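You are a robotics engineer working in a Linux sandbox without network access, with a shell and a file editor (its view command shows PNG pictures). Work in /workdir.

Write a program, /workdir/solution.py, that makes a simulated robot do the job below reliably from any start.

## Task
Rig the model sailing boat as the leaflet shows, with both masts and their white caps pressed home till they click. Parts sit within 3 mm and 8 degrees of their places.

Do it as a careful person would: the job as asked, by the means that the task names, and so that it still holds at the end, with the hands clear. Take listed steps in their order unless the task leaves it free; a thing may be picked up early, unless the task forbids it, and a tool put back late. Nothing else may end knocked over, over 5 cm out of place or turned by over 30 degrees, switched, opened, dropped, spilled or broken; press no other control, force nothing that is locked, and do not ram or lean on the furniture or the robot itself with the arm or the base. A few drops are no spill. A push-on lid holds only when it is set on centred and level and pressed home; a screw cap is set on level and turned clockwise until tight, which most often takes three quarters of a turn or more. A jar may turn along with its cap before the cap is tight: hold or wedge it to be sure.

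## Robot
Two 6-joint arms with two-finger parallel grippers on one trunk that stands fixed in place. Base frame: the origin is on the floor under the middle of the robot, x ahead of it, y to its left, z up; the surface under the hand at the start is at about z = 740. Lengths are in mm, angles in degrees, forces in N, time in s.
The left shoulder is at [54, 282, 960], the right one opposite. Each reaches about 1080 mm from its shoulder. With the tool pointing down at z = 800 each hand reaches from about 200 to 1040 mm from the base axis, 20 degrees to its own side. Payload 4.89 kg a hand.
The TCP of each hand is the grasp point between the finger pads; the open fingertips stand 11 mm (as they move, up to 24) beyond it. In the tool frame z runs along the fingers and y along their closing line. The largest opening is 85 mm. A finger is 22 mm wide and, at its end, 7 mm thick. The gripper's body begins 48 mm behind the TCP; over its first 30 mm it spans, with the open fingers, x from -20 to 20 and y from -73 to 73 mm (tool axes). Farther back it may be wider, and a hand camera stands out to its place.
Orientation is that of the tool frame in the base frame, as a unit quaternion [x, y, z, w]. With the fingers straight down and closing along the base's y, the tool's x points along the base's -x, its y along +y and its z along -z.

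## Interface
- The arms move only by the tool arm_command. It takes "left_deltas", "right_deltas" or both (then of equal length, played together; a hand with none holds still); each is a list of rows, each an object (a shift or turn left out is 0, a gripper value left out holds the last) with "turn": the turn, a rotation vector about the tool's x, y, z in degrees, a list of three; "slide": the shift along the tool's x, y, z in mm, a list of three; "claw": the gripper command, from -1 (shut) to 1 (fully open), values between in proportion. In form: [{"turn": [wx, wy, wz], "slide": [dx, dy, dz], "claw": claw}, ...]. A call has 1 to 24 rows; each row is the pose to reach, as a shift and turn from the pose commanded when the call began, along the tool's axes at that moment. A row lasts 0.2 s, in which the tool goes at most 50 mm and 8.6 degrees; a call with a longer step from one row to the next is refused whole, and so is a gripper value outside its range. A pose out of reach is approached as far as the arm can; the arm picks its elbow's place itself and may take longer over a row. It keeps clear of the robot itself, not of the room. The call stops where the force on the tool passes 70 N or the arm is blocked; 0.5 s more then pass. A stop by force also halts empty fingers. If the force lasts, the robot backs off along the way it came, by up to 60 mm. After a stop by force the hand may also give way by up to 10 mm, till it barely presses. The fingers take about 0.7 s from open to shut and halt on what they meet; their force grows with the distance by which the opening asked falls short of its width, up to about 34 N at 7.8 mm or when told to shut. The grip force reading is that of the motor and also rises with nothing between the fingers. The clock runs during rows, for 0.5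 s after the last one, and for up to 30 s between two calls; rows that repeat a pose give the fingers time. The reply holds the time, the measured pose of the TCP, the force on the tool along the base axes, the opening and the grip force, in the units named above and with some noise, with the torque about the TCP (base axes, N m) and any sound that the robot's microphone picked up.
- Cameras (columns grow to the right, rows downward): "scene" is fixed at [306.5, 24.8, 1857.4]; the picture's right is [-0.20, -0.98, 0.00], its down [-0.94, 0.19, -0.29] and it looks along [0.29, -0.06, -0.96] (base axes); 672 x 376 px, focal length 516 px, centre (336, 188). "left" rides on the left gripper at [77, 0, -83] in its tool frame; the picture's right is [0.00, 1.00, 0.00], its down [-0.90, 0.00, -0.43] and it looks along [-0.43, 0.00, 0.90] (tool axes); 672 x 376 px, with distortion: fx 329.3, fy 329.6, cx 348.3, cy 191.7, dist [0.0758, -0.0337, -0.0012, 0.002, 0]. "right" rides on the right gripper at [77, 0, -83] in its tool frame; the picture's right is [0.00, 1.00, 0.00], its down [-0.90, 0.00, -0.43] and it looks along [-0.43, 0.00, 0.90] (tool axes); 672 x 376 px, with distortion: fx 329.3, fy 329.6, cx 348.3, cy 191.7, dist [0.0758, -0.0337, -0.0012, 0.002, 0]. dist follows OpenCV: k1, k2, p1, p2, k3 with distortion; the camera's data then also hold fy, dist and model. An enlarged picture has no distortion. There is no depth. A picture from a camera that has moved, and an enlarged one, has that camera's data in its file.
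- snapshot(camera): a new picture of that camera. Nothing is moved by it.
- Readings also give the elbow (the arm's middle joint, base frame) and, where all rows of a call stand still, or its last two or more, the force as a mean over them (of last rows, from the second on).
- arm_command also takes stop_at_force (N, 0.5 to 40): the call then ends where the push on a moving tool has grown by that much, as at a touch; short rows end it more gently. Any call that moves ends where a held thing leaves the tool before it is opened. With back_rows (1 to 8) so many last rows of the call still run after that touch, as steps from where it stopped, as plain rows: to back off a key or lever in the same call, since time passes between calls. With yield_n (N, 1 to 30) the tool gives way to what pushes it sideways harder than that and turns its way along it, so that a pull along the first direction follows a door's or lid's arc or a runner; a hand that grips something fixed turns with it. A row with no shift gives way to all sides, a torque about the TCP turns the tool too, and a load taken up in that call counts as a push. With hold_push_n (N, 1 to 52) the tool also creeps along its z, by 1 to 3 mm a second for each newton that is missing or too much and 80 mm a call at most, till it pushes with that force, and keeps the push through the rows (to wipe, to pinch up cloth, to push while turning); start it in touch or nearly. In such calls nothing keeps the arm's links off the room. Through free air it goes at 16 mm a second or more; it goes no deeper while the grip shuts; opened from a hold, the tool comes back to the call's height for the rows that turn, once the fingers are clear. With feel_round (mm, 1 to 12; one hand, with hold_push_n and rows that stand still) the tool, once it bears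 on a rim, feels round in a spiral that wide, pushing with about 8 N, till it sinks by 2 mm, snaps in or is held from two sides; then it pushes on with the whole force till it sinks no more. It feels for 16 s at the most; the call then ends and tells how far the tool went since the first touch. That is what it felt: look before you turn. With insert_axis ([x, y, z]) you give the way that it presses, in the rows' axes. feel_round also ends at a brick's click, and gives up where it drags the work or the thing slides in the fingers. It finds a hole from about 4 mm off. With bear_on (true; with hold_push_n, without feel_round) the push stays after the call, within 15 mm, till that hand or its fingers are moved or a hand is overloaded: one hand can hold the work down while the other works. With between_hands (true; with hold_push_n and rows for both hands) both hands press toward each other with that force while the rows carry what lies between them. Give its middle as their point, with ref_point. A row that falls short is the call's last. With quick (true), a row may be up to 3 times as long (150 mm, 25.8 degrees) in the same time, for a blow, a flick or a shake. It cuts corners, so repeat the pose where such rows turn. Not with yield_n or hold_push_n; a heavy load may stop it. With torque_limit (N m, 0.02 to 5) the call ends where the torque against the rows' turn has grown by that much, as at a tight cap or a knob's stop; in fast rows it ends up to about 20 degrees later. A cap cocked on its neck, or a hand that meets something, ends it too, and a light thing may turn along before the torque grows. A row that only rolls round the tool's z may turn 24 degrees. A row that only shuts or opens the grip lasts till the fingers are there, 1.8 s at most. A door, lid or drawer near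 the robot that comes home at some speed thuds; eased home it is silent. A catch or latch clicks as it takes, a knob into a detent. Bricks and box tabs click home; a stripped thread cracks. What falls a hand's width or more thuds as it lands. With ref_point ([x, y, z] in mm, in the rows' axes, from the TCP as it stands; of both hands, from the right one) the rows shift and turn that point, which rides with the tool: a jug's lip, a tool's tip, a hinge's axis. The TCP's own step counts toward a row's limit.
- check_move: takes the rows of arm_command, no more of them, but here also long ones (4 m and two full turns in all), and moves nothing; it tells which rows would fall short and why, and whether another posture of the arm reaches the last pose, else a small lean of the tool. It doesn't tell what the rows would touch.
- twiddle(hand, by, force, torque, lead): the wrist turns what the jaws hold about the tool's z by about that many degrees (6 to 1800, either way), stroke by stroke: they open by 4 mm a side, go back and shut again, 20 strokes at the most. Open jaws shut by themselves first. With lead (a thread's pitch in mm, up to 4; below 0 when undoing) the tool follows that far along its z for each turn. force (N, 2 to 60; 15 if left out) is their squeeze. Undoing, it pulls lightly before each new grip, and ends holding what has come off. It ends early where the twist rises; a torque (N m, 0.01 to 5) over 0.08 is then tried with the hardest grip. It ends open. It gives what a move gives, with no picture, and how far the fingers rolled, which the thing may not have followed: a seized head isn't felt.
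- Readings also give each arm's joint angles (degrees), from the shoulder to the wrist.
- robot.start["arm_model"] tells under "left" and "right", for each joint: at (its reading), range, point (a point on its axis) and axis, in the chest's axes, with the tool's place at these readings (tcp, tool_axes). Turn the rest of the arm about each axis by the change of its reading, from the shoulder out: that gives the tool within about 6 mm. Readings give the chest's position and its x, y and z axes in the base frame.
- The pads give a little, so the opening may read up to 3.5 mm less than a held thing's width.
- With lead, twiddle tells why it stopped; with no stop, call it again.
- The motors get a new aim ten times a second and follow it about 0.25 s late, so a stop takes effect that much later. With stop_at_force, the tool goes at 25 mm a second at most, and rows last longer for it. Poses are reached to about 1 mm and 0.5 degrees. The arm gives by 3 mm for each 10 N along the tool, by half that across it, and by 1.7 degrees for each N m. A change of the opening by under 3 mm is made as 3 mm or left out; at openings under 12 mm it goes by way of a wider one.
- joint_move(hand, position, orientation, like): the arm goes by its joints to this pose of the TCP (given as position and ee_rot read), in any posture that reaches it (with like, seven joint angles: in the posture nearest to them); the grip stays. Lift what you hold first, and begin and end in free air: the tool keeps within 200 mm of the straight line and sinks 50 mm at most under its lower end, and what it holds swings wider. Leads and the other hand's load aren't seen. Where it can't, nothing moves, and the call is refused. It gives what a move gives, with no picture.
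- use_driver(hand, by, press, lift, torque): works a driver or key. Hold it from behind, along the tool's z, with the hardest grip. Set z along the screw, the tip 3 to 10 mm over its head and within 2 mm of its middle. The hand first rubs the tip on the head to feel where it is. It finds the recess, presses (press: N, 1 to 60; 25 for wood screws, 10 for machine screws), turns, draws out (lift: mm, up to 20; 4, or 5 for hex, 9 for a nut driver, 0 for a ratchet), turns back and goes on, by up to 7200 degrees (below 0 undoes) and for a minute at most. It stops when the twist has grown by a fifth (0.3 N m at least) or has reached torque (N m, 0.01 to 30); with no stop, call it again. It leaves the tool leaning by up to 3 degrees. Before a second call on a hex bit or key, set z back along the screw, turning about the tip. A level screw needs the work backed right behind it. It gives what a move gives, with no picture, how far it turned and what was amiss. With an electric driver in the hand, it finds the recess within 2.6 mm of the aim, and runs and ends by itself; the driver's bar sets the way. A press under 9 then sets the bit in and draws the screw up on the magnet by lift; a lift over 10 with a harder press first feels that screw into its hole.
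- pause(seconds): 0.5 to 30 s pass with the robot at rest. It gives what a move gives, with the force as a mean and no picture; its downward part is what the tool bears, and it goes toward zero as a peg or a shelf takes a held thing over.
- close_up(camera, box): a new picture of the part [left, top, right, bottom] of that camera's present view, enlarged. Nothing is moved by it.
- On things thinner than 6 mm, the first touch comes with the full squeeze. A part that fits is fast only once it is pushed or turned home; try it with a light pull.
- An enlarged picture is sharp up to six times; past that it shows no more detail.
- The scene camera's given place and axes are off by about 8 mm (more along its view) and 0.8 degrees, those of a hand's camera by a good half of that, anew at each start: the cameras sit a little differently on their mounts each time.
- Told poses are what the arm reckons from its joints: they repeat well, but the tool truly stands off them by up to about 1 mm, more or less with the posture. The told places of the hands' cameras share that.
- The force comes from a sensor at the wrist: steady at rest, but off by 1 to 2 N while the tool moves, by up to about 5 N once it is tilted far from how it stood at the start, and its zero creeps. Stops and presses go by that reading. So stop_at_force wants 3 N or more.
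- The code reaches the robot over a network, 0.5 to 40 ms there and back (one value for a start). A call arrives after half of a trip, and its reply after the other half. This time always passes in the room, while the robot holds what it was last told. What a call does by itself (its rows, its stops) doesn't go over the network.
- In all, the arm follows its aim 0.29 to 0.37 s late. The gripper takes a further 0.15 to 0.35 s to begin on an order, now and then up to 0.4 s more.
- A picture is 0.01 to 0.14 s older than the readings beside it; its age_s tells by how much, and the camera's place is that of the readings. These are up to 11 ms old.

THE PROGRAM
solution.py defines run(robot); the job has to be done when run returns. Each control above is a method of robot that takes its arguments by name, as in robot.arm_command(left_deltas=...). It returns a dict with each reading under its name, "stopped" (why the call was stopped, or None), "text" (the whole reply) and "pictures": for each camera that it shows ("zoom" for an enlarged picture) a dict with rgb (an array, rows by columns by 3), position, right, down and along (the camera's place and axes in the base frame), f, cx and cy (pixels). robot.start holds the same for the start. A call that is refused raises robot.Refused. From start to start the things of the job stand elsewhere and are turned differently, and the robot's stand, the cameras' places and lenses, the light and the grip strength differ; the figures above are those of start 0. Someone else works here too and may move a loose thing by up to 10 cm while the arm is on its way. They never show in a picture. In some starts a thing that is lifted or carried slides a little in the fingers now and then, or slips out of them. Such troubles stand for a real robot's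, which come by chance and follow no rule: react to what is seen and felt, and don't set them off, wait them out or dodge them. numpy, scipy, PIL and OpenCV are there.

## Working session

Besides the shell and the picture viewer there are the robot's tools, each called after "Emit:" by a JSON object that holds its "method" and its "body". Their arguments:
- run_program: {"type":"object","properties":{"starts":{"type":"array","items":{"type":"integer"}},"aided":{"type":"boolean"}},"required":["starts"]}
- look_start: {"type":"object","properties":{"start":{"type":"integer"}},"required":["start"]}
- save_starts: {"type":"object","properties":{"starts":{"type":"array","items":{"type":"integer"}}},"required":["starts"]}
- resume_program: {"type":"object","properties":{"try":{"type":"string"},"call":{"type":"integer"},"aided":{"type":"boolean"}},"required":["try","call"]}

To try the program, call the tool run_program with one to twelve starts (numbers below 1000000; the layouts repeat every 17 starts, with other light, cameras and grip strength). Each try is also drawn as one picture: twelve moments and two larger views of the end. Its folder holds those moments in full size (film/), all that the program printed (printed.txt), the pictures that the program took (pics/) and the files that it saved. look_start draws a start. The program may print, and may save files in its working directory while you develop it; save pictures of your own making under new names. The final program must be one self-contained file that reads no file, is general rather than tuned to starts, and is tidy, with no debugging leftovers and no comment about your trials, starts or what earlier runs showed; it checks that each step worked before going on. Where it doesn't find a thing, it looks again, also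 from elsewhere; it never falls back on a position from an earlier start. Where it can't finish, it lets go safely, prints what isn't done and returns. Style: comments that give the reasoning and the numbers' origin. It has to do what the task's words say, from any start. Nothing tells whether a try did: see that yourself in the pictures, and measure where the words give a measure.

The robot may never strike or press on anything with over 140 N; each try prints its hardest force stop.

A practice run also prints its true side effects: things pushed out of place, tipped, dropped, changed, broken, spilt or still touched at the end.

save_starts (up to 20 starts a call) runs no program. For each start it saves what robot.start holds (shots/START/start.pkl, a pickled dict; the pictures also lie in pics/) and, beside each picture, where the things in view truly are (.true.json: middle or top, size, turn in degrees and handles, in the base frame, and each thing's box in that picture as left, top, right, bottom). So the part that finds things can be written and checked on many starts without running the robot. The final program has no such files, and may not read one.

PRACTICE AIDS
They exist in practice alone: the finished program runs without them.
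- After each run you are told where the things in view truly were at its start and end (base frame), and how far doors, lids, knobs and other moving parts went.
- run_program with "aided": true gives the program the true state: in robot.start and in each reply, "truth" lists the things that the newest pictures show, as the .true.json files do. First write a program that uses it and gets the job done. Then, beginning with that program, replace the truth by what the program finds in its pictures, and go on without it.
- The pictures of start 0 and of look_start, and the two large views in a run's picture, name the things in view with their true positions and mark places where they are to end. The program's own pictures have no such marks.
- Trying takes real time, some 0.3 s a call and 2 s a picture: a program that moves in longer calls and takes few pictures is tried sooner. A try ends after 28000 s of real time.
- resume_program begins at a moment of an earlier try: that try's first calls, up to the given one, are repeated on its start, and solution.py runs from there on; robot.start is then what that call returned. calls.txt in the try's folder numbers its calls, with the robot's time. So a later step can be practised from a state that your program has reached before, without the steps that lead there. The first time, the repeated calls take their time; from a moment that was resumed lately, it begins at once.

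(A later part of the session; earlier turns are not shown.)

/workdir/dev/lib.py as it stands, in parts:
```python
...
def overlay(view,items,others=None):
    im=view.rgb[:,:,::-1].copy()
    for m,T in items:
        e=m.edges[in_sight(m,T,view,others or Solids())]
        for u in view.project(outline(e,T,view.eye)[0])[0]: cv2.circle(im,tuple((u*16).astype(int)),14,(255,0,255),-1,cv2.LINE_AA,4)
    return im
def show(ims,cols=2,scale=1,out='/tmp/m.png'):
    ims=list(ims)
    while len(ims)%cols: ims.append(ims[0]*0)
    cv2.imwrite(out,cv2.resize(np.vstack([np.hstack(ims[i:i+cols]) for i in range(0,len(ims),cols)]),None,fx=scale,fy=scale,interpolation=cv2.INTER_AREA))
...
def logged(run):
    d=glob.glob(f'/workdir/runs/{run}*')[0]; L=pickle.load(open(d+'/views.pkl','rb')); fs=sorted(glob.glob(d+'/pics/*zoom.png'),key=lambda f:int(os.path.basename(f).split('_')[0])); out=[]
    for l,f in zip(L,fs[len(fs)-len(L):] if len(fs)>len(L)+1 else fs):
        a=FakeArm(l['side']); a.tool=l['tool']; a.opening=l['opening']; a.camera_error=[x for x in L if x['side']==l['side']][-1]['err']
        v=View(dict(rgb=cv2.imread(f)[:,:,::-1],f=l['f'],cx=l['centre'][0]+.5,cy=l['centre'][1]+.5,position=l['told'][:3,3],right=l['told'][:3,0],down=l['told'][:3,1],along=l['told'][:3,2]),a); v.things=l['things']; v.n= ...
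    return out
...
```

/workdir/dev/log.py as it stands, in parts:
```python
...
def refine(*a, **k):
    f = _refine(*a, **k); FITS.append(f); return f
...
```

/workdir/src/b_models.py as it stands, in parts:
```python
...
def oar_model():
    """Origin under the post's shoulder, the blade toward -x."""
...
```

```bash
cd /workdir; cat src/h_handling.py src/i_job.py; cat dev/log.py dev/run2.py dev/b.sh dev/sub.py
```

```text
# ---------------------------------------------------------------------------- picking and placing

SNAP = 56.0                             # push fits take up to 45 N; the robot stops by itself at 70
GIVE = np.array([0.15, 0.15, 0.3])      # mm per N along the tool's axes, from the task
PLAY = 1.8                              # a part this near its landing is down


class Handler(Lookout):
    """The moves that take one part to its seat."""

    def track(self, thing, views, about=None):
        """Correct the pose of the hull or of a seated part; False if the pictures don't show it there."""
        trust = ((1.5, 1.5, 1, 0.2, 0.2, 0.4) if thing is self.hull else
                 (2, 2, 0.3, 0.7, 0.7, 3) if thing.clicks else (0.6, 0.6, 0.3, 0.3, 0.3, 0.7))
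        fit = refine(thing.model, thing.pose, views, self.solids(thing), trust, about)
        if fit.support > SURE - 0.1:
            thing.put(fit.pose, thing.carrier)
        return fit.support > SURE - 0.1 or fit.seen < 60

    def measure_held(self, part, view):
        """Find how a part sits in the fingers; it may have slid or swung in the plane of the pads."""
        arm, solids = part.carrier, self.solids(part)
        about = pose(apply(part.pose, [part.grip.point])[0], arm.tool[:3, :3])
        trust = (1.5, 0.7, 1.5, 2, 3, 2) if view.arm is arm else (2.5, 2, 2.5, 2, 4, 3)
        fit = refine(part.model, part.pose, [view], solids, trust, about, arm.tool @ part.gripped)
        if fit.support < 0.8 and fit.seen > 10:
            slides = RANDOM.normal(size=(3000, 6)) * (7, 0, 7, 3, 14, 3) * RANDOM.random((3000, 1))
            seeds = about @ pose(slides[:, :3], turn(slides[:, 3:])) @ inverse(about) @ part.pose
            for T in search(part.model, seeds, masks_for([view]), 2.5, 12):
                slid = refine(part.model, T, [view], solids, trust, about)
                if slid.support > max(fit.support + 0.07, SURE) and slid.seen > fit.seen / 2 and self.plausible(part, slid.pose, solids):
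                    fit, part.gripped = slid, inverse(arm.tool) @ slid.pose
        if fit.support > SURE - 0.15:
            part.put(fit.pose, arm)
        return fit.support > SURE - 0.15 or fit.seen < 30

    def check_grip(self, part):
        if part.carrier.opening < part.grip.width - 4.5:
            raise Trouble(f"the {part.name} slipped out of the fingers")

    def recheck(self, part, view):
        """A last picture before the fingers close in: someone may have moved the part."""
        fit = refine(part.model, part.pose, [view], self.solids(part), (1.2, 1.2, 1, 1, 1, 3))
        best = max([fit] + self.candidates(part, [view], [part.pose]), key=lambda fit: fit.support)
        if fit.support < best.support - 0.07:
            fit = best
        marks = apply(fit.pose, part.model.marks)
        if fit.support < SURE - 0.05 or cKDTree(apply(part.pose, part.model.skin)).query(marks)[0].max() > 5:
            raise Trouble(f"the {part.name} is not where it was")
        part.put(fit.pose, part.carrier)

    def grasp(self, part, hold):
        """Close the fingers on a part that lies somewhere or is in the other hand."""
        arm, grip, before = hold.arm, hold.grip, part.pose
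        self.give_way(arm)
        self.travel(arm, backed(before @ grip.tool, BACK), grip.width + 2 * SLACK)
        view = self.shoot(arm, apply(before, part.model.marks))
        if not part.held:
            self.recheck(part, view)
        elif not self.measure_held(part, view):
            raise Trouble(f"the {part.name} is not in the hand as it was")
        # The new fit may be another of the part's symmetries; the hand keeps to the way it faces.
        poses = part.pose @ part.twins
        part.put(poses[norm(turn_of(poses[:, :3, :3] @ before[:3, :3].T)).argmin()], part.carrier)
        tool = part.pose @ grip.tool
        part.failures[tuple(grip.point)] += 1           # until the grip has proved itself
        arm.move(backed(tool, 30), step=15)
        arm.glide(tool, step=2.5, stop_at_force=6)
        if norm(arm.tool[:3, 3] - tool[:3, 3]) > 2.2:
            raise Trouble(f"the fingers met something on their way to the {part.name}")
        arm.set_fingers(0)
        if not grip.width - 4 < arm.opening < grip.width + 2.5:
            arm.set_fingers(max(grip.width, arm.opening) + 2 * SLACK)
            raise Trouble(f"the fingers missed the {part.name}")
        part.failures[tuple(grip.point)] -= 1
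        aside = apply(inverse(arm.tool) @ part.pose, [grip.point])[0, 1]        # shutting has centred it
        part.put(shifted(part.pose, -aside * arm.tool[:3, 1]), arm)
        part.grip, part.gripped, part.done = grip, part.offset, False

    def lift(self, part):
        arm = part.carrier
        if arm.glide(raised(arm.tool, part.entry + RISE), step=4, stop_at_force=15)["stopped"]:
            self.check_grip(part)
            raise Trouble(f"the {part.name} is caught on something")
        self.check_grip(part)

    def let_go(self, part, onto=None):
        arm = part.carrier
        arm.set_fingers(part.grip.width + 2 * LOOSE)
        part.put(part.pose, onto)
        arm.move(backed(arm.tool, BACK), step=12)

    def hand_over(self, part, stage, hold):
        giver, width = part.carrier, part.grip.width
        self.give_way(giver)
        self.travel(giver, stage @ inverse(part.offset))
        self.check_grip(part)
        self.measure_held(part, self.shoot(giver, apply(part.pose, part.model.marks)))
        self.grasp(part, hold)
        giver.set_fingers(width + 2 * SLACK)
        giver.move(backed(giver.tool, BACK), step=12)
        hold.arm.read(self.robot.pause(seconds=0.5))
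        self.give_way(hold.arm)

    def put_down(self, part, stage):
        """Lower a held part onto the table until it touches."""
        arm = part.carrier
        self.travel(arm, raised(stage, 30) @ inverse(part.offset))
        self.check_grip(part)
        self.measure_held(part, self.shoot(arm, apply(part.pose, part.model.marks)))
        tool = stage @ inverse(part.offset)
        arm.glide(raised(tool, 8), step=4, stop_at_force=6)
        arm.glide(raised(tool, -3), step=1, stop_at_force=4)
        self.let_go(part)
        part.moves += 1

    def line_up(self, part, landing):
        """Measure the held part and its seat in one picture, so that the camera's own errors cancel."""
        self.check_grip(part)
        seat = part.seat() @ landing
        near = part.model.marks[norm(part.model.marks[:, None] - part.mating).min(1) < 70]
        view = self.shoot(part.carrier, np.vstack([apply(part.pose, near), apply(seat, part.mating)]), 24)
        if not self.measure_held(part, view):
            raise Trouble(f"the {part.name} is not in the hand as it was")
        # Only the thing that is to carry the part has to be in plain sight.
        found = [self.track(base, [view], pose(seat[:3, 3])) for base in part.bases()]
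        if not found[-1]:
            raise Trouble(f"the {part.base.name} is not where it was")

    def insert(self, part, landing):
        """Lower a held part into its seat; where it stands on a rim, feel for the hole, or line up anew."""
        arm = part.carrier

        def tool_at(height):
            return raised(part.seat() @ landing, height) @ inverse(part.offset)

        def is_down():
            return arm.tool[2, 3] - tool_at(0)[2, 3] < PLAY + part.catch

        self.travel(arm, tool_at(part.entry + RISE))
        for _ in range(3):
            # The joints stick by half a millimetre when they reverse, so each correction goes with a step down.
            for height in (part.entry + 11, part.entry + 4):
                self.line_up(part, landing)
                arm.glide(tool_at(height), step=3, stop_at_force=6)
            self.line_up(part, landing)
            arm.glide(tool_at(part.entry + 1), tool_at(-2.5), stop_at_force=5)
            for _ in range(2):
                self.check_grip(part)
                if is_down():
                    return
                arm.send([arm.tool] * 2, hold_push_n=9, feel_round=3, insert_axis=(-arm.tool[2, :3]).tolist())
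            if is_down():
                return
            self.lift(part)
        raise Trouble(f"the {part.name} does not go into its place")

    def bear_down(self, arm, unloaded, most, travel):
        """Push straight down with growing force; True at a click.  Ends early after the given travel."""
        start, clicked = arm.tool[2, 3], False
        for push in np.append(steps(min(8, most), most, 8), most):
            # The arm is a spring: aim it so that the force grows, and sideways forces die away.
            R, lacking = arm.tool[:3, :3], push * Z - (arm.force - unloaded)
            reply = arm.send([shifted(arm.tool, -R @ (GIVE * (lacking @ R)))] * 2)
            clicked = "click" in reply["text"].lower()
            if clicked or reply["stopped"] or arm.tool[2, 3] < start - travel:
                break
        R = arm.tool[:3, :3]
        arm.send([shifted(arm.tool, R @ (GIVE * ((arm.force - unloaded) @ R)))] * 2)
        return clicked

    def place(self, part, landing):
        arm = part.carrier
        self.give_way(arm)
        self.insert(part, landing)
        if part.clicks:
            part.clicked = self.bear_down(arm, arm.unloaded, SNAP, part.catch + 4)
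        self.let_go(part, part.base)

    def push_home(self, part):
        """Press on the crown of a part that has started into its seat, with the shut fingertips."""
        crown, home = apply(part.pose, [part.crown])[0], apply(part.seat(), [part.crown])[0]
        slant, bearing, yaw = patch(range(0, 41, 5), range(0, 360, 30), range(0, 360, 30)).T
        leans = (turn(bearing[:, None] * Z) @ Y) * slant[:, None]
        tools = pose(np.append(crown[:2], home[2]), tool_axes(leans, yaw)) @ pose(-fingertip(0) * Z)
        points, rise = self.skin(part), crown[2] - home[2] + RISE
        for _, (a, i) in ranked(np.array([strain(arm, tools, rise, 8) for arm in self.arms]),
                                lambda a, i: room(self, self.arms[a], tools[i], 0, points, rise), 1500):
            arm, tool = self.arms[a], tools[i]
            break
        else:
            raise Trouble(f"the {part.name} cannot be pressed")
        self.give_way(arm)
        self.travel(arm, raised(tool, rise), 0)
        arm.set_fingers(0)
        if arm.glide(raised(tool, -3), stop_at_force=4)["stopped"]:
            part.clicked |= self.bear_down(arm, arm.unloaded, SNAP if part.clicks else 8, rise - RISE + 3)
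        arm.move(raised(arm.tool, 12), backed(raised(arm.tool, 12), BACK - 12), step=12)
        return arm


# ---------------------------------------------------------------------------- the job

TRIES = 6           # for each part


class Job(Handler):
    """Works through the leaflet, checks each step and mends what went wrong."""

    def find_hull(self):
        """Look where the hull was and, if it has been moved, round there."""
        last = self.hull.pose
        views = self.look_round(last[:3, 3])
        fit = refine(self.hull.model, last, views, self.solids(self.hull), (3, 3, 1, 0.2, 0.2, 1))
        for _ in range(3):
            if fit.support > SURE + 0.05:
                self.hull.put(fit.pose)
                return
            fit = self.find_standing(self.hull, views, last[0, 3] + np.array([-150, 150]), last[1, 3] + np.array([-150, 150]))
            views = views + self.survey() if fit.support < SURE + 0.05 else views
        raise Trouble("the hull was not found")

    def shortfall(self, hull):
        """By how much the arms fall short of working upright at the slot and the mastheads of a hull there."""
        board = self.parts[0]
        slot = board.goal @ board.landings[0] @ pose((49, 0, 35), DOWN)
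        tools = hull @ np.array([backed(slot, BACK), pose((STATION["green"], 0, 310), DOWN), pose((STATION["orange"], 0, 200), DOWN)])
        stretch = np.min([arm.posture(tools)[0] for arm in self.arms], 0)
        return np.maximum(stretch - (REACH - 12), 0) @ (6, 1, 1)

    def draw_hull_near(self):
        """A hull at the edge of the arms' reach is slid nearer, with what stands in its way put aside first."""
        hull, small = self.hull, [part for part in self.parts if part.model.radius < SMALL]
        plan = np.unique(np.round(hull.model.skin[:, :2] / 5) * 5, axis=0)       # its outline from above
        fixed, loose = cKDTree(self.skin(hull, *small)[:, :2]), cKDTree([part.middle[:2] for part in small])

        def swept(shift):
            return (apply(hull.pose, np.insert(plan, 2, 0, axis=1)) + steps(0 * Z, shift, 15)[:, None]).reshape(-1, 3)

        def in_the_way(shift):
            return [small[i] for i in set().union(*loose.query_ball_point(swept(shift)[:, :2], 38))]

        def extra(i):
            return np.inf if fixed.query(swept(shifts[i])[:, :2])[0].min() < 10 else 10 * len(in_the_way(shifts[i]))

        shifts = patch(range(-150, 1, 5), range(-140, 141, 10), [0])
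        costs = np.array([self.shortfall(shifted(hull.pose, shift)) + norm(shift) / 8 for shift in shifts])
        cost, (i,) = next(ranked(costs, extra), (np.inf, [0]))
        if cost > self.shortfall(hull.pose) - 25:
            return
        for part in in_the_way(shifts[i]):
            self.carry_out(part, Planner(self, part).aside(swept(shifts[i])))
            self.find(part)
        self.drag_hull(shifts[i])

    def drag_hull(self, shift):
        """Slide the hull over the table by its gunwale, held near the middle; it takes some 6 N."""
        walls = [(x, side * half_beam(x), GUNWALE - 6) for x in (-82, -50, -18, 14, 47, 88) for side in (1, -1)]
        grips = list(grips_at(walls, (Y, -Y), 8, (6,)))
        tools, points = self.hull.pose @ np.array([grip.tool for grip in grips]), self.skin()
        levers = abs(np.cross(apply(self.hull.pose, [grip.point for grip in grips]) - self.hull.middle, unit(shift))[:, 2])
        costs = np.array([strain(arm, tools, RISE) + strain(arm, shifted(tools, shift), RISE) + levers / 2 for arm in self.arms])
        for _, (a, g) in ranked(costs, lambda a, g: room(self, self.arms[a], tools[g], 22, points, RISE)):
            arm = self.arms[a]
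            self.give_way(arm)
            self.travel(arm, backed(tools[g], BACK), 22)
            if not self.track(self.hull, [self.shoot(arm, apply(self.hull.pose, [grips[g].point]), 70)]):
                raise Trouble("the hull is not where it was")
            if arm.glide(self.hull.pose @ grips[g].tool, step=3, stop_at_force=6)["stopped"]:
                raise Trouble("the fingers met something on their way to the gunwale")
            arm.set_fingers(0)
            start = arm.tool[:3, 3]
            arm.glide(shifted(arm.tool, shift), step=4, stop_at_force=25)
            self.hull.put(shifted(self.hull.pose, (arm.tool[:3, 3] - start) * (1, 1, 0)))
            arm.set_fingers(22)
            arm.move(backed(arm.tool, BACK), step=12)
            return self.find_hull()
        raise Trouble("the hull is out of reach")

    def carry_out(self, part, plan):
        """Follow a plan; returns the arm if the part went to its seat."""
        if not part.held:
            self.grasp(part, plan.first)
            self.lift(part)
        if plan.second:
            self.hand_over(part, plan.stage, plan.second)
        elif plan.stage is not None:
            return self.put_down(part, plan.stage)
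        hold = plan.second or plan.first
        self.place(part, hold.landing)
        return hold.arm

    def inspect(self, part, views):
        """Note where a part is that should be seated; it gets a closer look unless these pictures show it so."""
        seat = part.nearest_seat()
        for base in part.bases():
            self.track(base, views, pose(seat[:3, 3]))
        fit = refine(part.model, part.nearest_seat(), views, self.solids(part), (1.5, 1.5, 1.5, 2, 2, 3))
        part.put(fit.pose, part.base)
        if fit.support < SURE + 0.05 or fit.seen < 25 or not part.sits():
            self.find(part)
            part.put(part.pose, part.base if part.sits() else None)

    def recover(self, part):
        """After a trouble: get the hands clear, and see again where the hull and the part are."""
        for arm in self.arms:
            arm.read(self.robot.pause(seconds=0.5))
        if part.held and part.carrier.opening < part.grip.width - 4.5:
            part.put(shifted(part.pose, (TABLE + 10 - part.middle[2]) * Z))
        for arm in self.arms:
            if self.clearance(arm, arm.tool[None], arm.opening, self.obstacles(arm), self.load(arm)) < 20:
                away = raised(arm.tool, part.entry + RISE) if self.load(arm) else backed(arm.tool, BACK)
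                arm.glide(away, step=4, stop_at_force=20)
        if part.held:
            self.travel(part.carrier, part.carrier.home)
        self.find_hull()
        for base in part.bases()[1:]:
            self.inspect(base, [self.look(apply(base.pose, base.model.marks), [base])])
            base.done = base.sits()
        if not part.held:
            self.find(part)

    def rig(self, part):
        """Bring one part to its seat, whatever state it is in."""
        troubled = part.offset is None
        for _ in range(TRIES):
            try:
                if troubled:
                    self.recover(part)
                troubled = False
                if not all(base.done for base in part.bases()[1:]):
                    return
                if part is self.parts[0] and not part.held:
                    self.draw_hull_near()
                if part.held or not (part.sits() or part.started()):
                    arm = self.carry_out(part, Planner(self, part).best())
                elif not part.sits() or part.clicks and not part.clicked:
                    arm = self.push_home(part)
                else:
                    arm = None
                if arm:
                    self.inspect(part, [self.shoot(arm, apply(part.seat(), part.model.marks), 25)])
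                elif not part.sits():
                    self.find(part)
                if part.sits() and part.clicked == part.clicks:
                    part.put(part.pose, part.base)
                    part.done = True
                    return
            except (Trouble, self.robot.Refused) as trouble:
                print(f"{part.name}: {trouble}")
                troubled = True


# ---- development only: logging and checkpoints
import pickle, time, sys, os
np.set_printoptions(precision=2, suppress=True, linewidth=200)
def brief(T): return f'{T[:3,3].round(1)} yaw {np.degrees(np.arctan2(T[1,0],T[0,0])):.1f} tilt {angle(T[:3,2],Z):.1f}'
LOG = dict(views=[], n=0, t=0); LOGF = open('log.txt', 'w')
def log(*a): print(*a, file=LOGF, flush=True)
class Spy:
    def __init__(s, r): s.r = r; s.start = r.start; s.Refused = r.Refused
    def __getattr__(s, k):
        def call(**kw):
            LOG['n'] += 1; r = getattr(s.r, k)(**kw); LOG['t'] = r.get('time_s', LOG['t'])
            opt = {a: b for a, b in kw.items() if not a.endswith('deltas')}
            snd = [l for l in r['text'].split('\n') if any(w in l.lower() for w in ('sound', 'heard', 'feel', 'felt', 'click', 'thud'))]
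            if k == 'arm_command' and ('feel_round' in opt or r['stopped'] or snd or max(abs(np.r_[r['left_contact_force'], r['right_contact_force']])) > 6):
                sd = 'left' if 'left_deltas' in kw else 'right'
                log(f"   #{LOG['n']} {"feel" if "feel_round" in opt else ""} {r[sd+'_position']} F{r[sd+'_contact_force']} o{r[sd+'_opening']}", (r['stopped'] or '').split(': ', 1)[-1].replace('the force on the tool changed', 'F')[:50], *snd)
            return r
        return call
def spy(cls, name, after):
    old = getattr(cls, name)
    def new(self, *a, **k):
        t = time.process_time(); r = old(self, *a, **k); after(self, r, time.process_time() - t, *a, **k); return r
    setattr(cls, name, new)
def _zoom(self, v, dt, arm, box):
    v.n = len(LOG['views'])
    LOG['views'].append(dict(side=arm.side, told=v.told, f=v.f, centre=v.centre, tool=arm.tool, opening=arm.opening, err=arm.camera_error, things={t.name: t.pose for t in self.known()}))
    pickle.dump(LOG['views'], open('views.pkl', 'wb'))
spy(Lookout, 'zoom', _zoom)
spy(Lookout, 'candidates', lambda s, f, dt, th, views, hints=(), anywhere=False: log(f'  cand {th.name} v{views[0].n}-{views[-1].n}', 'any' * anywhere, np.array([x.support for x in f[:3]]), brief(f[0].pose) if f else '', '%.1fs' % dt))
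def gripinfo(g): return f'pt {g.point} w{g.width:.0f} c{g.cost:.0f}'
def _plan(s, p, dt, *a):
    part = s.part; h = p.second or p.first
    log(f' plan {part.name} cost {p.cost:.0f} {dt:.0f}s {p.first.arm.side} {gripinfo(p.first.grip)} tilt {angle((part.pose@p.first.grip.tool)[:3,2],-Z):.0f}', '' if p.stage is None else 'stage ' + brief(p.stage),
        '' if h.landing is None else f'{h.arm.side} {gripinfo(h.grip)} tilt {angle((part.seat()@h.landing@h.grip.tool)[:3,2],-Z):.0f}')
spy(Planner, 'best', _plan)
spy(Handler, 'grasp', lambda s, r, dt, part, hold: log(f' picked {part.name} #{LOG["n"]} o{hold.arm.opening}'))
_refine = refine; FITS = []
def refine(*a, **k):
    f = _refine(*a, **k); FITS.append(f); return f
def miss(part, landing=None): return twist_of(inverse(part.nearest_seat() if landing is None else part.seat() @ landing) @ part.pose).round(1)
def inhand(part):
    c = pose(apply(inverse(part.grip.tool), [part.grip.point])[0]); return twist_of(inverse(c) @ part.offset @ part.grip.tool @ c).round(1)
def _held(s, r, dt, part, view):
    LOG['held'] = f'{_refine(part.model, part.pose, [view], s.solids(part), reach=(.4,)).support:.2f}'
    LOG['views'][-1]['things'] = {t.name: t.pose for t in s.known()}
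    if dt > .25 or view.arm is not part.carrier: log(f'  held v{view.n} {r} {LOG["held"]} hand', inhand(part)) if view.arm is not part.carrier or not r else 0
spy(Handler, 'measure_held', _held)
def _line(s, r, dt, part, landing):
    LOG['views'][-1]['things'] = {t.name: t.pose for t in s.known()}
    T = part.seat() @ landing; m = (apply(part.pose, part.mating) - apply(T, part.mating)).round(1)
    log(f'  line v{len(LOG["views"])-1} #{LOG["n"]} sup {LOG["held"]}/{FITS[-1].support:.2f} miss', *m, 'hand', inhand(part))
spy(Handler, 'line_up', _line)
spy(Handler, 'insert', lambda s, r, dt, part, landing: log('  down', miss(part, landing)))
spy(Job, 'inspect', lambda s, r, dt, part, views: log(f'  inspect {part.name} v{views[0].n} {FITS[-1].support:.2f}/{FITS[-1].seen}', miss(part), part.sits(), part.clicked))
spy(Job, 'find_hull', lambda s, r, dt: log('  hull', brief(s.hull.pose)))
spy(Job, 'rig', lambda s, r, dt, part: save(s, f'{part.name} done={part.done}'))
spy(Lookout, 'take_stock', lambda s, r, dt: save(s, 'stock'))
_print = print
def print(*a, **k): _print(*a, **k); 'file' in k or log(f'!! #{LOG["n"]}', *a)
def save(j, tag):
    things = [j.hull, j.fixtures, j.easel, j.neighbour] + j.parts; owners = things + j.arms
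    pickle.dump(dict(start={k: v for k, v in j.robot.start.items() if k != 'truth'}, err=[a.camera_error for a in j.arms], n=LOG['n'],
        things=[(t.offset, None if t.carrier is None else owners.index(t.carrier), (getattr(t, 'done', 0), getattr(t, 'clicked', 0)), tuple(t.grip) if getattr(t, 'grip', None) else None) for t in things]), open(f'state_{LOG["n"]}.pkl', 'wb'))
    log(f'== {tag} call {LOG["n"]} t={LOG["t"]:.0f}')
def restore(cls, robot, path):
    d = pickle.load(open(path, 'rb')); now = robot.start; robot.start = d['start']; j = cls(robot); LOG['n'] = d['n']
    things = [j.hull, j.fixtures, j.easel, j.neighbour] + j.parts; owners = things + j.arms
    now = robot.pause(seconds=.5)
    for a, e in zip(j.arms, d['err']): a.camera_error = e; a.read(now)
    for t, (o, c, done, g) in zip(things, d['things']): t.offset, t.carrier, (t.done, t.clicked), t.grip = o, None if c is None else owners[c], done if isinstance(done, tuple) else (done, False), g and Grip(*g)
    for t in things: t.gripped = t.offset
    return j
def run(robot):
    j=restore(Job,Spy(robot),'/workdir/runs/015_start17/state_260.pkl')
    for p in j.parts[1:12]: p.done=True; p.put(p.seat(),p.base)
    for p in j.parts[:1]+j.parts[12:]: j.rig(p)
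#!/bin/sh
cd /workdir && cat src/*.py dev/log.py dev/${1:-run2}.py > solution.py && python3 dev/lint.py
def sub(p,*pairs):
    p='/workdir/src/'+p; s=open(p).read()
    for a,b in zip(pairs[::2],pairs[1::2]):
        assert s.count(a)==1,(p,a,s.count(a)); s=s.replace(a,b)
    open(p,'w').write(s)
def cut(p,a,b,new):
    p='/workdir/src/'+p; s=open(p).read(); i=s.index(a); j=len(s) if b is None else s.index(b,i); open(p,'w').write(s[:i]+new+s[j:])
```

```bash
cd /workdir; cat src/c_vision.py; cat dev/lib.py; ls runs | tail -5; ls runs/018_start17 | head -30
```

```text
# ---------------------------------------------------------------------------- vision

# Hue, saturation and brightness (against the table's) of each material, from shade to glare.
COLOURS = {
    "table": ((55, 170), (0.08, 0.90), (0.3, 3.0)),
    "wood": ((34, 46), (0.25, 1.00), (0.45, 3.0)),
    "dark": ((8, 30), (0.45, 1.00), (0.1, 0.9)),
    "brown": ((21, 32), (0.55, 1.00), (0.45, 1.4)),
    "white": ((-90, 62), (0.00, 0.27), (1.0, 4.0)),
    "red": ((-15, 14), (0.35, 1.00), (0.7, 4.0)),
    "yellow": ((39, 52), (0.75, 1.00), (1.0, 4.0)),
    "green": ((84, 125), (0.70, 1.00), (0.3, 2.0)),
    "teal": ((132, 165), (0.55, 1.00), (0.4, 3.0)),
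    "orange": ((22, 31), (0.88, 1.00), (0.8, 3.0)),
}
NOWHERE = np.zeros((0, 3))


def within(values, limits, soft):
    """1 between the limits, falling to 0 at the given distance outside them."""
    return np.clip(np.minimum(values - limits[0], limits[1] - values) / soft + 1, 0, 1)


def sample(image, uv):
    """Bilinear samples at pixel places (a x b x 2); zero outside the picture."""
    return cv2.remap(image, uv.astype(np.float32), None, cv2.INTER_LINEAR)


class View:
    """An enlarged (so undistorted) picture of a hand camera."""

    def __init__(self, picture, arm):
        self.arm, self.told, self.tool = arm, told_camera(picture), arm.tool
        self.rgb, self.f = np.asarray(picture["rgb"], np.uint8), picture["f"]
        self.centre = np.array([picture["cx"], picture["cy"]]) - 0.5    # to whole pixels' middles
        self.size = np.array(self.rgb.shape[1::-1])
        self.gripper = gripper_model(round(arm.opening)).solids[:-2].at(arm.tool)     # without the camera itself
        self.gripper.halves = self.gripper.halves + 1.2
        self.layers = {}

    @property
    def camera(self):
        return self.told @ self.arm.camera_error

    @property
    def eye(self):
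        return self.camera[:3, 3]

    def project(self, points):
        camera = self.camera
        q = (points - camera[:3, 3]) @ camera[:3, :3]
        depth = np.maximum(q[..., 2], 1.0)
        return q[..., :2] * (self.f / depth)[..., None] + self.centre, depth

    def rays(self, uv):
        return np.column_stack([(uv - self.centre) / self.f, np.ones(len(uv))]) @ self.camera[:3, :3].T

    def inside(self, uv, margin=4):
        return ((uv > margin) & (uv < self.size - margin)).all(-1)

    def smooth(self):
        """The picture on a square-root scale, so that edges in the shade count like lit ones."""
        if "smooth" not in self.layers:
            self.layers["smooth"] = cv2.GaussianBlur(np.sqrt(self.rgb.astype(np.float32) + 8) * 20, (0, 0), 0.8)
        return self.layers["smooth"]

    def layer(self, name, level):
        """A colour's likeness, or the edges' directions, blurred and shrunk by 2 ** level (1 or more)."""
        if (name, level) not in self.layers:
            if level > 1:
                found = cv2.pyrDown(self.layer(name, level - 1)) * (1.6 if name == "edges" else 1)
            else:
                found = self.edge_field() if name == "edges" else self.likeness(name)
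            self.layers[name, level] = found
        return self.layers[name, level]

    def likeness(self, colour):
        hue, saturation, value = cv2.split(cv2.cvtColor(cv2.pyrDown(self.rgb).astype(np.float32), cv2.COLOR_RGB2HSV))
        hue[hue > 270] -= 360
        hue[saturation < 0.09] = 40     # the hue of a grey is noise; the light is warm
        table = (hue > 62) & (hue < 170)
        value /= np.percentile(value[table], 70) if table.mean() > 0.05 else np.median(value) + 1
        hues, saturations, values = COLOURS[colour]
        return (within(hue, hues, 5) * within(saturation, saturations, 0.15) * within(value, values, 0.3)).astype(np.float32)

    def edge_field(self):
        """Thin edges as vectors at twice their normal's angle, so that dark-light and light-dark agree."""
        gx, gy = (cv2.Sobel(self.smooth(), -1, *d, scale=1 / 8) for d in ((1, 0), (0, 1)))
        field = np.dstack([(gx * gx - gy * gy).sum(2), 2 * (gx * gy).sum(2)])
        power = norm(field) + 1e-6
        normal = np.arctan2(field[..., 1], field[..., 0]) / 2
        step = np.dstack([np.cos(normal), np.sin(normal)])
        grid = np.indices(self.size, np.float32).T
        crest = (power >= sample(power, grid + step)) & (power > sample(power, grid - step))
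        return cv2.GaussianBlur(cv2.pyrDown(field * (4 * crest / (power + 40))[..., None]).astype(np.float32), (0, 0), 0.6)

    def look_up(self, name, uv, blur):
        level = int(np.clip(round(np.log2(blur)), 1, 4))
        return sample(self.layer(name, level), uv / 2 ** level)

    def snap(self, uv, normals, reach):
        """The edge nearest to each pixel place along its normal: offset (px) and a weight of 0 to 1."""
        s = np.arange(-int(2 * reach) - 3, int(2 * reach) + 4)
        line, aside = uv[:, None] + s[:, None] * normals[:, None], normals[:, None, ::-1] * (1, -1)
        left, middle, right = (sample(self.smooth(), line + k * aside) for k in (-1.2, 0, 1.2))
        profile = (left + middle + right) / 3
        slope, skew = norm(profile[:, 2:] - profile[:, :-2]) / 2, norm(right - left)[:, 2:-2] / 2.4
        before, at, after, s = slope[:, :-2], slope[:, 1:-1], slope[:, 2:], s[2:-2]
        # A crest counts if it is stronger than the grain and runs within 35 degrees of the model's edge.
        weight = ((at >= before) & (at > after) & (at > 2.5) & (skew < 0.7 * at)) * at / (at + 8)
        best = np.arange(len(uv)), np.argmax(weight * np.exp(-0.5 * (s / reach) ** 2), 1)
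        bend = np.minimum(before[best] - 2 * at[best] + after[best], -1e-6)
        return s[best[1]] + np.clip((before[best] - after[best]) / (2 * bend), -0.5, 0.5), weight[best]


def outline(edges, T, eye):
    """Edge samples in the base frame with their tangents, as seen from the eye; T may be a stack."""
    points, tangents = apply(T, edges[:, :3]), edges[:, 3:6] @ np.swapaxes(T[..., :3, :3], -1, -2)
    return points + edges[:, 6:] * unit(np.cross(tangents, points - eye)), tangents


def in_sight(model, T, view, others):
    points, tangents = outline(model.edges, T, view.eye)
    seen = view.inside(view.project(points)[0]) & (angle(tangents, points - view.eye) % 160 > 20)
    for solids in (view.gripper, model.solids.at(T), others):
        seen[seen] = ~solids.hide(points[seen], view.eye)
    return seen


Fit = collections.namedtuple("Fit", "pose support seen weight")


def refine(model, T, views, others=Solids(), trust=(6, 6, 6, 10, 10, 10), about=None, expected=None,
           reach=(2.5, 1.5, 1, 0.6, 0.4)):
    """Pull a model's edges onto the pictures' edges by robust least squares.

    trust is how far the expected pose (or T) may be off (mm, degrees) along and round the axes of the
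    frame about.  The Fit gives the share of the edges in sight that were met, how many samples were in
    sight, and the inverse covariance of the pose's shift and turn in that frame.
    """
    about = pose(apply(T, model.middle[None])[0]) if about is None else about
    moved = np.zeros(6) if expected is None else twist_of(inverse(about) @ T @ inverse(expected) @ about)
    prior, sight = np.diag(1 / np.square(np.array(trust, float))), {}
    for stage, span in enumerate(reach):
        weight, pull, met, count = prior.copy(), -prior @ moved, 0.0, 0
        for view in views:
            if stage in (0, 2):
                sight[view] = model.edges[in_sight(model, T, view, others)]
            if len(sight[view]) < 4:
                continue
            points, tangents = outline(sight[view], T, view.eye)
            uv, depth = view.project(points)
            normals = unit(view.project(points + 0.1 * tangents)[0] - uv)[:, ::-1] * (-1, 1)
            pixel = depth.mean() / view.f
            offset, strength = view.snap(uv, normals, max(1.2, span / pixel))
            error = offset * depth / view.f
            # How the edge moves along its normal for each millimetre that the point moves.
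            slope = np.column_stack([normals, -np.sum(normals * (uv - view.centre), 1) / view.f])
            slope = slope @ view.camera[:3, :3].T @ about[:3, :3]
            J = np.hstack([slope, np.radians(np.cross(apply(inverse(about), points), slope))])
            w = strength / (1 + (error / max(0.6 * span, pixel)) ** 2) ** 2 / (0.1 + pixel ** 2)
            weight += J.T @ (J * w[:, None])
            pull += J.T @ (w * error)
            met += np.sum((strength > 0) * np.exp(-0.5 * (error / (0.25 + 0.7 * pixel)) ** 2))
            count += len(error)
        step = np.linalg.solve(weight, pull)
        moved += step
        T = about @ nudge(step) @ inverse(about) @ T
    return Fit(T, met / (count + 8), count, weight)


def rate(model, poses, masks, blur):
    """How well each of many poses agrees with the masked views, blurred by so many millimetres."""
    sums, counts = np.zeros((2, len(poses))), np.zeros((2, len(poses)))
    middles = apply(poses, model.middle[None])[:, 0]
    edges, facing = model.sketch
    for view, mask in masks.items():
        uv, depth = view.project(middles)
        near = view.inside(uv, -0.7 * model.radius * view.f / depth[:, None]) & (depth > 30)
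        if not near.any():
            continue
        T, pixels = poses[near], blur * view.f / np.median(depth[near])
        for colour, probes in model.probes.items():
            uv, depth = view.project(apply(T, probes))
            reach, worth = np.moveaxis(sample(mask, uv / 4), -1, 0)
            ok = reach > depth - 14
            sums[0, near] += (ok * worth * view.look_up(colour, uv, pixels)).sum(1)
            counts[0, near] += ok.sum(1)
        way = np.einsum("ni,nij->nj", view.eye - middles[near], T[:, :3, :3])
        points, tangents = outline(edges, T, view.eye)
        uv, depth = view.project(points)
        dx, dy = np.moveaxis(unit(view.project(points + 0.5 * tangents)[0] - uv), -1, 0)
        ok = (sample(mask, uv / 4)[..., 0] > depth - 14) & facing[np.argmax(way @ COMPASS.T, 1)]
        field = view.look_up("edges", uv, pixels)
        sums[1, near] += (ok * np.clip(field[..., 0] * (dy * dy - dx * dx) - field[..., 1] * 2 * dx * dy, -0.2, 0.8)).sum(1)
        counts[1, near] += ok.sum(1)
    # A pose of which little is in sight earns little, and one that sinks into the table is marked down.
    means = sums / (counts + [[0.3 * sum(map(len, model.probes.values()))], [0.2 * len(edges)]])
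    return means[0] + 2 * means[1] - 0.03 * np.maximum(TABLE - 15 * (len(masks) == 1) - 2 - apply(poses, model.marks)[..., 2].min(1), 0)


def clutter(view, points):
    """Quarter-size picture of how far off the given surface points, or the fingers, end the view."""
    reach = np.full(view.size[::-1] // 4 + 1, 5e3, np.float32)
    uv, depth = view.project(points)
    ok = view.inside(uv, 0)
    if ok.any():
        np.minimum.at(reach, tuple(np.round(uv[ok] / 4).astype(int).T[::-1]), depth[ok])
        gap = int(np.clip(2 * view.f / np.median(depth[ok]), 2, 16)) | 1
        reach = cv2.morphologyEx(reach, cv2.MORPH_OPEN, np.ones((gap, gap), np.uint8))     # closes the gaps
    for corners in view.gripper[:12].corners():
        cv2.fillConvexPoly(reach, cv2.convexHull((view.project(corners)[0] / 4).astype(np.int32)), 0.0)
    return reach


def masks_for(views, fixed=NOWHERE, loose=NOWHERE):
    """For each view: how far it reaches, and what a colour counts for where a known thing explains it."""
    masks = {}
    for view in views:
        taken = clutter(view, loose)
        worth = np.where(cv2.erode(taken, np.ones((2, 2), np.uint8)) < 5e3, 0.4, 1).astype(np.float32)
        masks[view] = np.dstack([np.minimum(taken, clutter(view, fixed)), worth])
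    return masks


def distinct(model, poses, scores, count, apart):
    """Indices of the best poses, leaving out those that put the model about where a better one does."""
    order, kept = np.argsort(-scores)[:3000], []
    marks = apply(poses[order], model.marks)
    while len(order) and len(kept) < count:
        kept.append(order[0])
        far = norm(marks - marks[0]).mean(1) > apart
        order, marks = order[far], marks[far]
    return kept


def search(model, seeds, masks, start=6.0, keep=40, free=(1, 1, 1, 1, 1, 1)):
    """Improve rough poses by random trial at ever less blur; free scales the shifts and turns tried."""
    scores = np.concatenate([rate(model, part, masks, start) for part in np.array_split(seeds, len(seeds) // 2000 + 1)])
    poses = seeds[distinct(model, seeds, scores, keep, start)]
    for stage, blur in enumerate(np.geomspace(start, 1.2, 14)):
        twists = RANDOM.normal(size=(len(poses), 40, 6)) * RANDOM.random((len(poses), 40, 1)) * free * 1.3 * blur
        twists[..., 3:] *= np.degrees(1 / model.arms)
        twists[:, 0] = 0
        nudges = pose(twists[..., :3], turn(twists[..., 3:].reshape(-1, 3)).reshape(-1, 40, 3, 3))
        trials = poses[:, None] @ pose(model.middle) @ nudges @ pose(-model.middle)
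        scores = rate(model, trials.reshape(-1, 4, 4), masks, blur).reshape(-1, 40)
        best = trials[np.arange(len(poses)), scores.argmax(1)]
        poses = best[distinct(model, best, scores.max(1), max(5, int(keep * 0.9 ** stage)), blur)]
    return poses


def guesses(model, masks, count):
    """Random poses, resting or leaning, that put the model's main colour on a pixel of that colour."""
    colour, probes = next(iter(model.probes.items()))
    eyes, rays, weights = [], [], []
    for view, mask in masks.items():
        likeness = view.layer(colour, 2)
        rows, columns = np.nonzero(likeness > 0.3)
        rays.append(view.rays(4.0 * np.column_stack([columns, rows])))
        eyes.append(np.tile(view.eye, (len(rows), 1)))
        weights.append((likeness[rows, columns] * mask[rows, columns, 1]) ** 2 / view.f ** 2 * (view.eye[2] - TABLE) ** 2)
    eyes, rays, weights = np.vstack(eyes), np.vstack(rays), np.concatenate(weights)
    if not len(weights):
        return np.zeros((0, 4, 4))
    chosen = RANDOM.choice(len(weights), count, p=weights / weights.sum())
    ups = RANDOM.choice(model.ups, count) + RANDOM.normal(size=(count, 3)) * RANDOM.choice([0.02, 0.4], (count, 1))
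    R = turn(RANDOM.uniform(0, 360, (count, 1)) * Z) @ turn(swing(unit(ups), Z))
    probe = np.einsum("nij,nj->ni", R, RANDOM.choice(probes, count))
    # Most things lie on the table or on a plate; a dropped one may be up on the hull.
    floor = TABLE + RANDOM.choice([0, 0, 0, 8, 18, 100], count) * RANDOM.uniform(0.4, 1, count)
    height = floor - (R[:, 2] @ model.marks.T).min(1) + probe[:, 2]
    along = (height - eyes[chosen, 2]) / rays[chosen, 2]
    return pose(eyes[chosen] + along[:, None] * rays[chosen] - probe, R)


def calibrate(arm, model, T, views):
    """Correct a hand camera's told place so that views from all round agree on a thing standing at T."""
    about = pose(apply(T, model.middle[None])[0])
    for reach in ((3, 2, 1, 0.6), (1, 0.6, 0.4)):
        fits = []
        for view in views:
            firsts = [T]
            if reach[0] > 1:        # the told place may be 15 mm off, more than edges can be paired across
                seeds = shifted(T, patch(*[steps(-15, 15, 2.5)] * 3))
                firsts = search(model, seeds, masks_for([view]), start=2.5, keep=12, free=(1, 1, 2, 0, 0, 1))
            fit = max((refine(model, first, [view], trust=(8, 8, 8, 1.5, 1.5, 1.5), about=about, reach=reach)
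                       for first in firsts), key=lambda fit: fit.support)
            # The arm's own errors add some 0.4 mm and 0.08 degrees to each view.
            spread = inverse(fit.weight) + np.diag(np.repeat([0.4, 0.08], 3) ** 2)
            if fit.support > 0.55:
                fits.append((view.camera, fit.pose, np.linalg.cholesky(inverse(spread)).T))
        if len(fits) < 3:
            raise Trouble(f"the {arm.side} camera could not be calibrated")

        def misfit(x):
            true = about @ nudge(x[6:]) @ inverse(about) @ T
            rows = [weight @ twist_of(inverse(about) @ camera @ nudge(x[:6]) @ inverse(camera) @ seen @ inverse(true) @ about)
                    for camera, seen, weight in fits]
            level = [(true[2, 3] - TABLE) / 1.0, true[0, 2] / 0.003, true[1, 2] / 0.003]
            return np.concatenate(rows + [level, twist_of(arm.camera_error @ nudge(x[:6])) / np.repeat([6, 0.6], 3)])

        x = least_squares(misfit, np.zeros(12), loss="soft_l1", f_scale=2).x
        arm.camera_error = arm.camera_error @ nudge(x[:6])
        T = about @ nudge(x[6:]) @ inverse(about) @ T
    return T
import glob,pickle,json,sys,time,os
for _f in sorted(glob.glob('/workdir/src/*.py')): exec(compile(open(_f).read(),_f,'exec'))
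np.set_printoptions(precision=2,suppress=True,linewidth=170)
STARTS=[17,18,19,20,21,22,24,25,27,28,29,31]
def raw(start):
    d=glob.glob(f'/workdir/runs/01[23]_start{start}')[0]
    V=pickle.load(open(d+'/views.pkl','rb'))
    for v,f in zip(V,sorted(glob.glob(d+'/pics/*zoom.png'))): v['rgb']=cv2.imread(f)[:,:,::-1].copy()
    return V
def truth(start):
    out={}
    for f in glob.glob(f'/workdir/shots/{start%17}/pics/*.true.json'):
        for t in json.load(open(f))['things']: out[(t['name'],tuple(t['centre']))]=t
    return list(out.values())
class FakeArm:
    def __init__(s,side): s.side=side; s.camera_error=np.eye(4)
def views_of(start,cal=True):
    arms={s:FakeArm(s) for s in('left','right')}; out=[]
    for v in raw(start):
        a=arms[v['side']]; a.tool=v['tool']; a.opening=v['opening']; w=View(v,a); w.kind=v['kind']; out.append(w)
    if cal:
        c=pickle.load(open(f'/tmp/cal{start}.pkl','rb'))
        for s in arms: arms[s].camera_error=c[s]
    return arms,out
def overlay(view,items,others=None):
    im=view.rgb[:,:,::-1].copy()
    for m,T in items:
        e=m.edges[in_sight(m,T,view,others or Solids())]
        for u in view.project(outline(e,T,view.eye)[0])[0]: cv2.circle(im,tuple((u*16).astype(int)),14,(255,0,255),-1,cv2.LINE_AA,4)
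    return im
def show(ims,cols=2,scale=1,out='/tmp/m.png'):
    ims=list(ims)
    while len(ims)%cols: ims.append(ims[0]*0)
    cv2.imwrite(out,cv2.resize(np.vstack([np.hstack(ims[i:i+cols]) for i in range(0,len(ims),cols)]),None,fx=scale,fy=scale,interpolation=cv2.INTER_AREA))
def brief(T): return f'{T[:3,3].round(1)} yaw {np.degrees(np.arctan2(T[1,0],T[0,0])):.1f} tilt {angle(T[:3,2],Z):.1f}'
def logged(run):
    d=glob.glob(f'/workdir/runs/{run}*')[0]; L=pickle.load(open(d+'/views.pkl','rb')); fs=sorted(glob.glob(d+'/pics/*zoom.png'),key=lambda f:int(os.path.basename(f).split('_')[0])); out=[]
    for l,f in zip(L,fs[len(fs)-len(L):] if len(fs)>len(L)+1 else fs):
        a=FakeArm(l['side']); a.tool=l['tool']; a.opening=l['opening']; a.camera_error=[x for x in L if x['side']==l['side']][-1]['err']
        v=View(dict(rgb=cv2.imread(f)[:,:,::-1],f=l['f'],cx=l['centre'][0]+.5,cy=l['centre'][1]+.5,position=l['told'][:3,3],right=l['told'][:3,0],down=l['told'][:3,1],along=l['told'][:3,2]),a); v.things=l['things']; v.n=len(out); out.append(v)
    return out
def plain(v): return v.rgb[:,:,::-1].copy()
014_start18
015_start17
016_start17
017_start17
018_start17
calls.txt
film
film.png
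log.txt
pics
printed.txt
solution.py
state_1193.pkl
state_1397.pkl
state_690.pkl
state_729.pkl
views.pkl
```

```bash
cd /workdir; grep -n "heard\|!!" runs/018_start17/log.txt | cut -c1-220 | head -30; grep -c . runs/018_start17/calls.txt; head -5 runs/018_start17/calls.txt | cut -c1-300; grep -n "snap" runs/018_start17/calls.txt | cut -c1-400 | head; grep -n "line v\|down\|inspect\|plan\|picked" runs/018_start17/log.txt | cut -c1-200 | head -50
```

```text
1:!! #261 name board: the name board's place is out of reach or blocked
4:!! #274 name board: the name board's place is out of reach or blocked
5:!! #378 name board: the hull was not found
6:!! #482 name board: the hull was not found
7:!! #586 name board: the hull was not found
8:!! #690 name board: the hull was not found
40:   #756  [579.8, -80.5, 1000.7] F[-2.3, 0.2, 10.5] o12.1  heard: snap
55:!! #776 mainsail: the left arm fell short of its goal
56:!! #881 mainsail: the hull was not found
57:!! #985 mainsail: the hull was not found
58:!! #1089 mainsail: the hull was not found
59:!! #1193 mainsail: the hull was not found
71:   #1210  [580.2, -164.5, 966.8] F[-3.2, -2.1, 24.0] o12.1  heard: snap
85:!! #1234 foresail: the left arm fell short of its goal
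98:!! #1264 foresail: the left arm fell short of its goal
99:!! #1369 foresail: the hull was not found
112:!! #1397 foresail: the left arm fell short of its goal
1397
1 5.3 s arm_command
2 8.8 s arm_command
3 13.1 s arm_command
4 13.1 s close_up
5 13.2 s close_up
10: plan steering oar cost 0 0s right pt [ 0.  0. 24.] w16 c0 tilt 3  right pt [ 0.  0. 24.] w16 c0 tilt 0
12: picked steering oar #695 o16.0
13:  line v258 #699 sup 0.75/0.88 miss [ 2.6  2.  53.3] hand [ 0.  -0.5 -0.2 -0.3 -0.5  0.3]
14:  line v259 #701 sup 0.78/0.87 miss [-0.6 -0.7 38.8] hand [-0.4 -0.5 -0.3 -0.4 -0.4  0.4]
15:  line v260 #703 sup 0.77/0.85 miss [ 0.6  0.5 32.4] hand [-0.5 -0.4 -0.1 -0.1 -0.3  0.3]
16:  down [-0.2 -0.1 -1.1  0.2 -0.1 -0.3]
18:  inspect steering oar v261 0.53/421 [-2.3  0.2  2.3 -0.2 -4.8 -0. ] False False
19: plan steering oar cost 0 0s left pt [ 0.  0. 24.] w16 c0 tilt 5  left pt [ 0.  0. 24.] w16 c0 tilt 0
21: picked steering oar #717 o16.0
22:  line v265 #720 sup 0.73/0.80 miss [ 0.3  1.8 53.9] hand [-0.1  0.5 -0.2 -0.1  2.3 -0.5]
23:  line v266 #722 sup 0.73/0.84 miss [-0.5 -0.4 38.2] hand [-0.7  0.6 -0.1 -0.   2.5 -0.3]
24:  line v267 #724 sup 0.78/0.83 miss [ 0.8 -1.4 31.3] hand [-0.6  0.9  0.7  0.2  1.1 -0.4]
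27:  down [-2.6 -1.2  1.3  0.3 -1.3  1. ]
28:  inspect steering oar v268 0.77/172 [-2.1 -0.9  1.6 -0.3 -2.1 -0.1] True False
30: plan mainsail cost 45 7s right pt [0.  0.  5.5] w15 c0 tilt 3 stage [ 549.9 -184.7 1086.6] yaw 28.5 tilt 51.8 left pt [  0.   0. 152.] w12 c0 tilt 0
32: picked mainsail #735 o14.8
34: picked mainsail #743 o12.1
35:  line v272 #749 sup 0.81/0.85 miss [ 0.4  2.7 54.4] hand [-0.4  1.2 -0.3  0.  -0.3 -0.8]
36:  line v273 #751 sup 0.78/0.88 miss [ 0.4  0.2 39.2] hand [-0.4  1.4 -0.4  0.  -0.4 -0.7]
37:  line v274 #753 sup 0.80/0.88 miss [ 0.3  0.4 31.7] hand [-0.3  1.3 -0.4  0.  -0.4 -0.7]
39:  down [-0.4 -0.   3.5 -0.2  0.1  0. ]
45:  inspect mainsail v275 0.80/238 [ 0.7  0.1  0.3  0.2  0.1 -0.1] True False
61: plan foresail cost 0 0s right pt [  0.    0.  122.5] w12 c0 tilt 2  right pt [  0.    0.  122.5] w12 c0 tilt 0
63: picked foresail #1198 o12.1
64:  line v529 #1201 sup 0.77/0.85 miss [ 0.9  2.4 52.2] hand [ 0.1 -0.3 -0.2 -0.2 -0.1 -0.2]
65:  line v530 #1203 sup 0.80/0.87 miss [ 0.2 -0.8 39.3] hand [ 0.2 -0.2 -0.2 -0.2 -0.2 -0.1]
66:  line v531 #1205 sup 0.76/0.87 miss [-0.2  0.  31.8] hand [ 0.3 -0.5 -0.2 -0.1 -0.1 -0.1]
68:  down [-0.3 -0.9  0.4 -0.1  0.1 -0.1]
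74:  inspect foresail v532 0.82/189 [-0.2  0.6  0.1  0.3  0.  -0.7] True False
75:  inspect foresail v533 0.74/180 [ 0.4 -0.4  0.6 -0.2 -0.1 -0.6] True False
87:  inspect yellow thwart v537 0.84/126 [ 0.8  0.   0.6 -0.2  0.8 -0.4] True False
101:  inspect yellow thwart v606 0.87/116 [ 0.1  0.2  0.1 -0.1  0.8 -0.2] True False
```

```bash
cd /workdir/dev; export OMP_NUM_THREADS=1; cat > t14.py <<'E'
from lib import *
V=logged('018')
m=oar_model()
ims=[]
for n in (257,260,261,262,263,264):
    v=V[n]; T=v.things['steering oar']
    T=refine(m,T,[v],trust=(3,3,3,5,5,5)).pose
    ims.append(overlay(v,[(m,T)]))
show(ims,2,1)
E
python3 t14.py
```

```text
Traceback (most recent call last):
  File "/workdir/dev/t14.py", line 6, in <module>
    v=V[n]; T=v.things['steering oar']
              ~~~~~~~~^^^^^^^^^^^^^^^^
KeyError: 'steering oar'
```

```bash
cd /workdir/dev; export OMP_NUM_THREADS=1; sed -i "s/T=v.things\['steering oar'\]/T=v.things.get('steering oar',V[264].things['steering oar'])/; s/T=refine(m,T,\[v\],trust=(3,3,3,5,5,5)).pose/T=refine(m,V[264].things['steering oar'] if n>260 else T,[v],trust=(3,3,3,5,5,5)).pose/" t14.py; python3 t14.py
```

```text
(no output)
```

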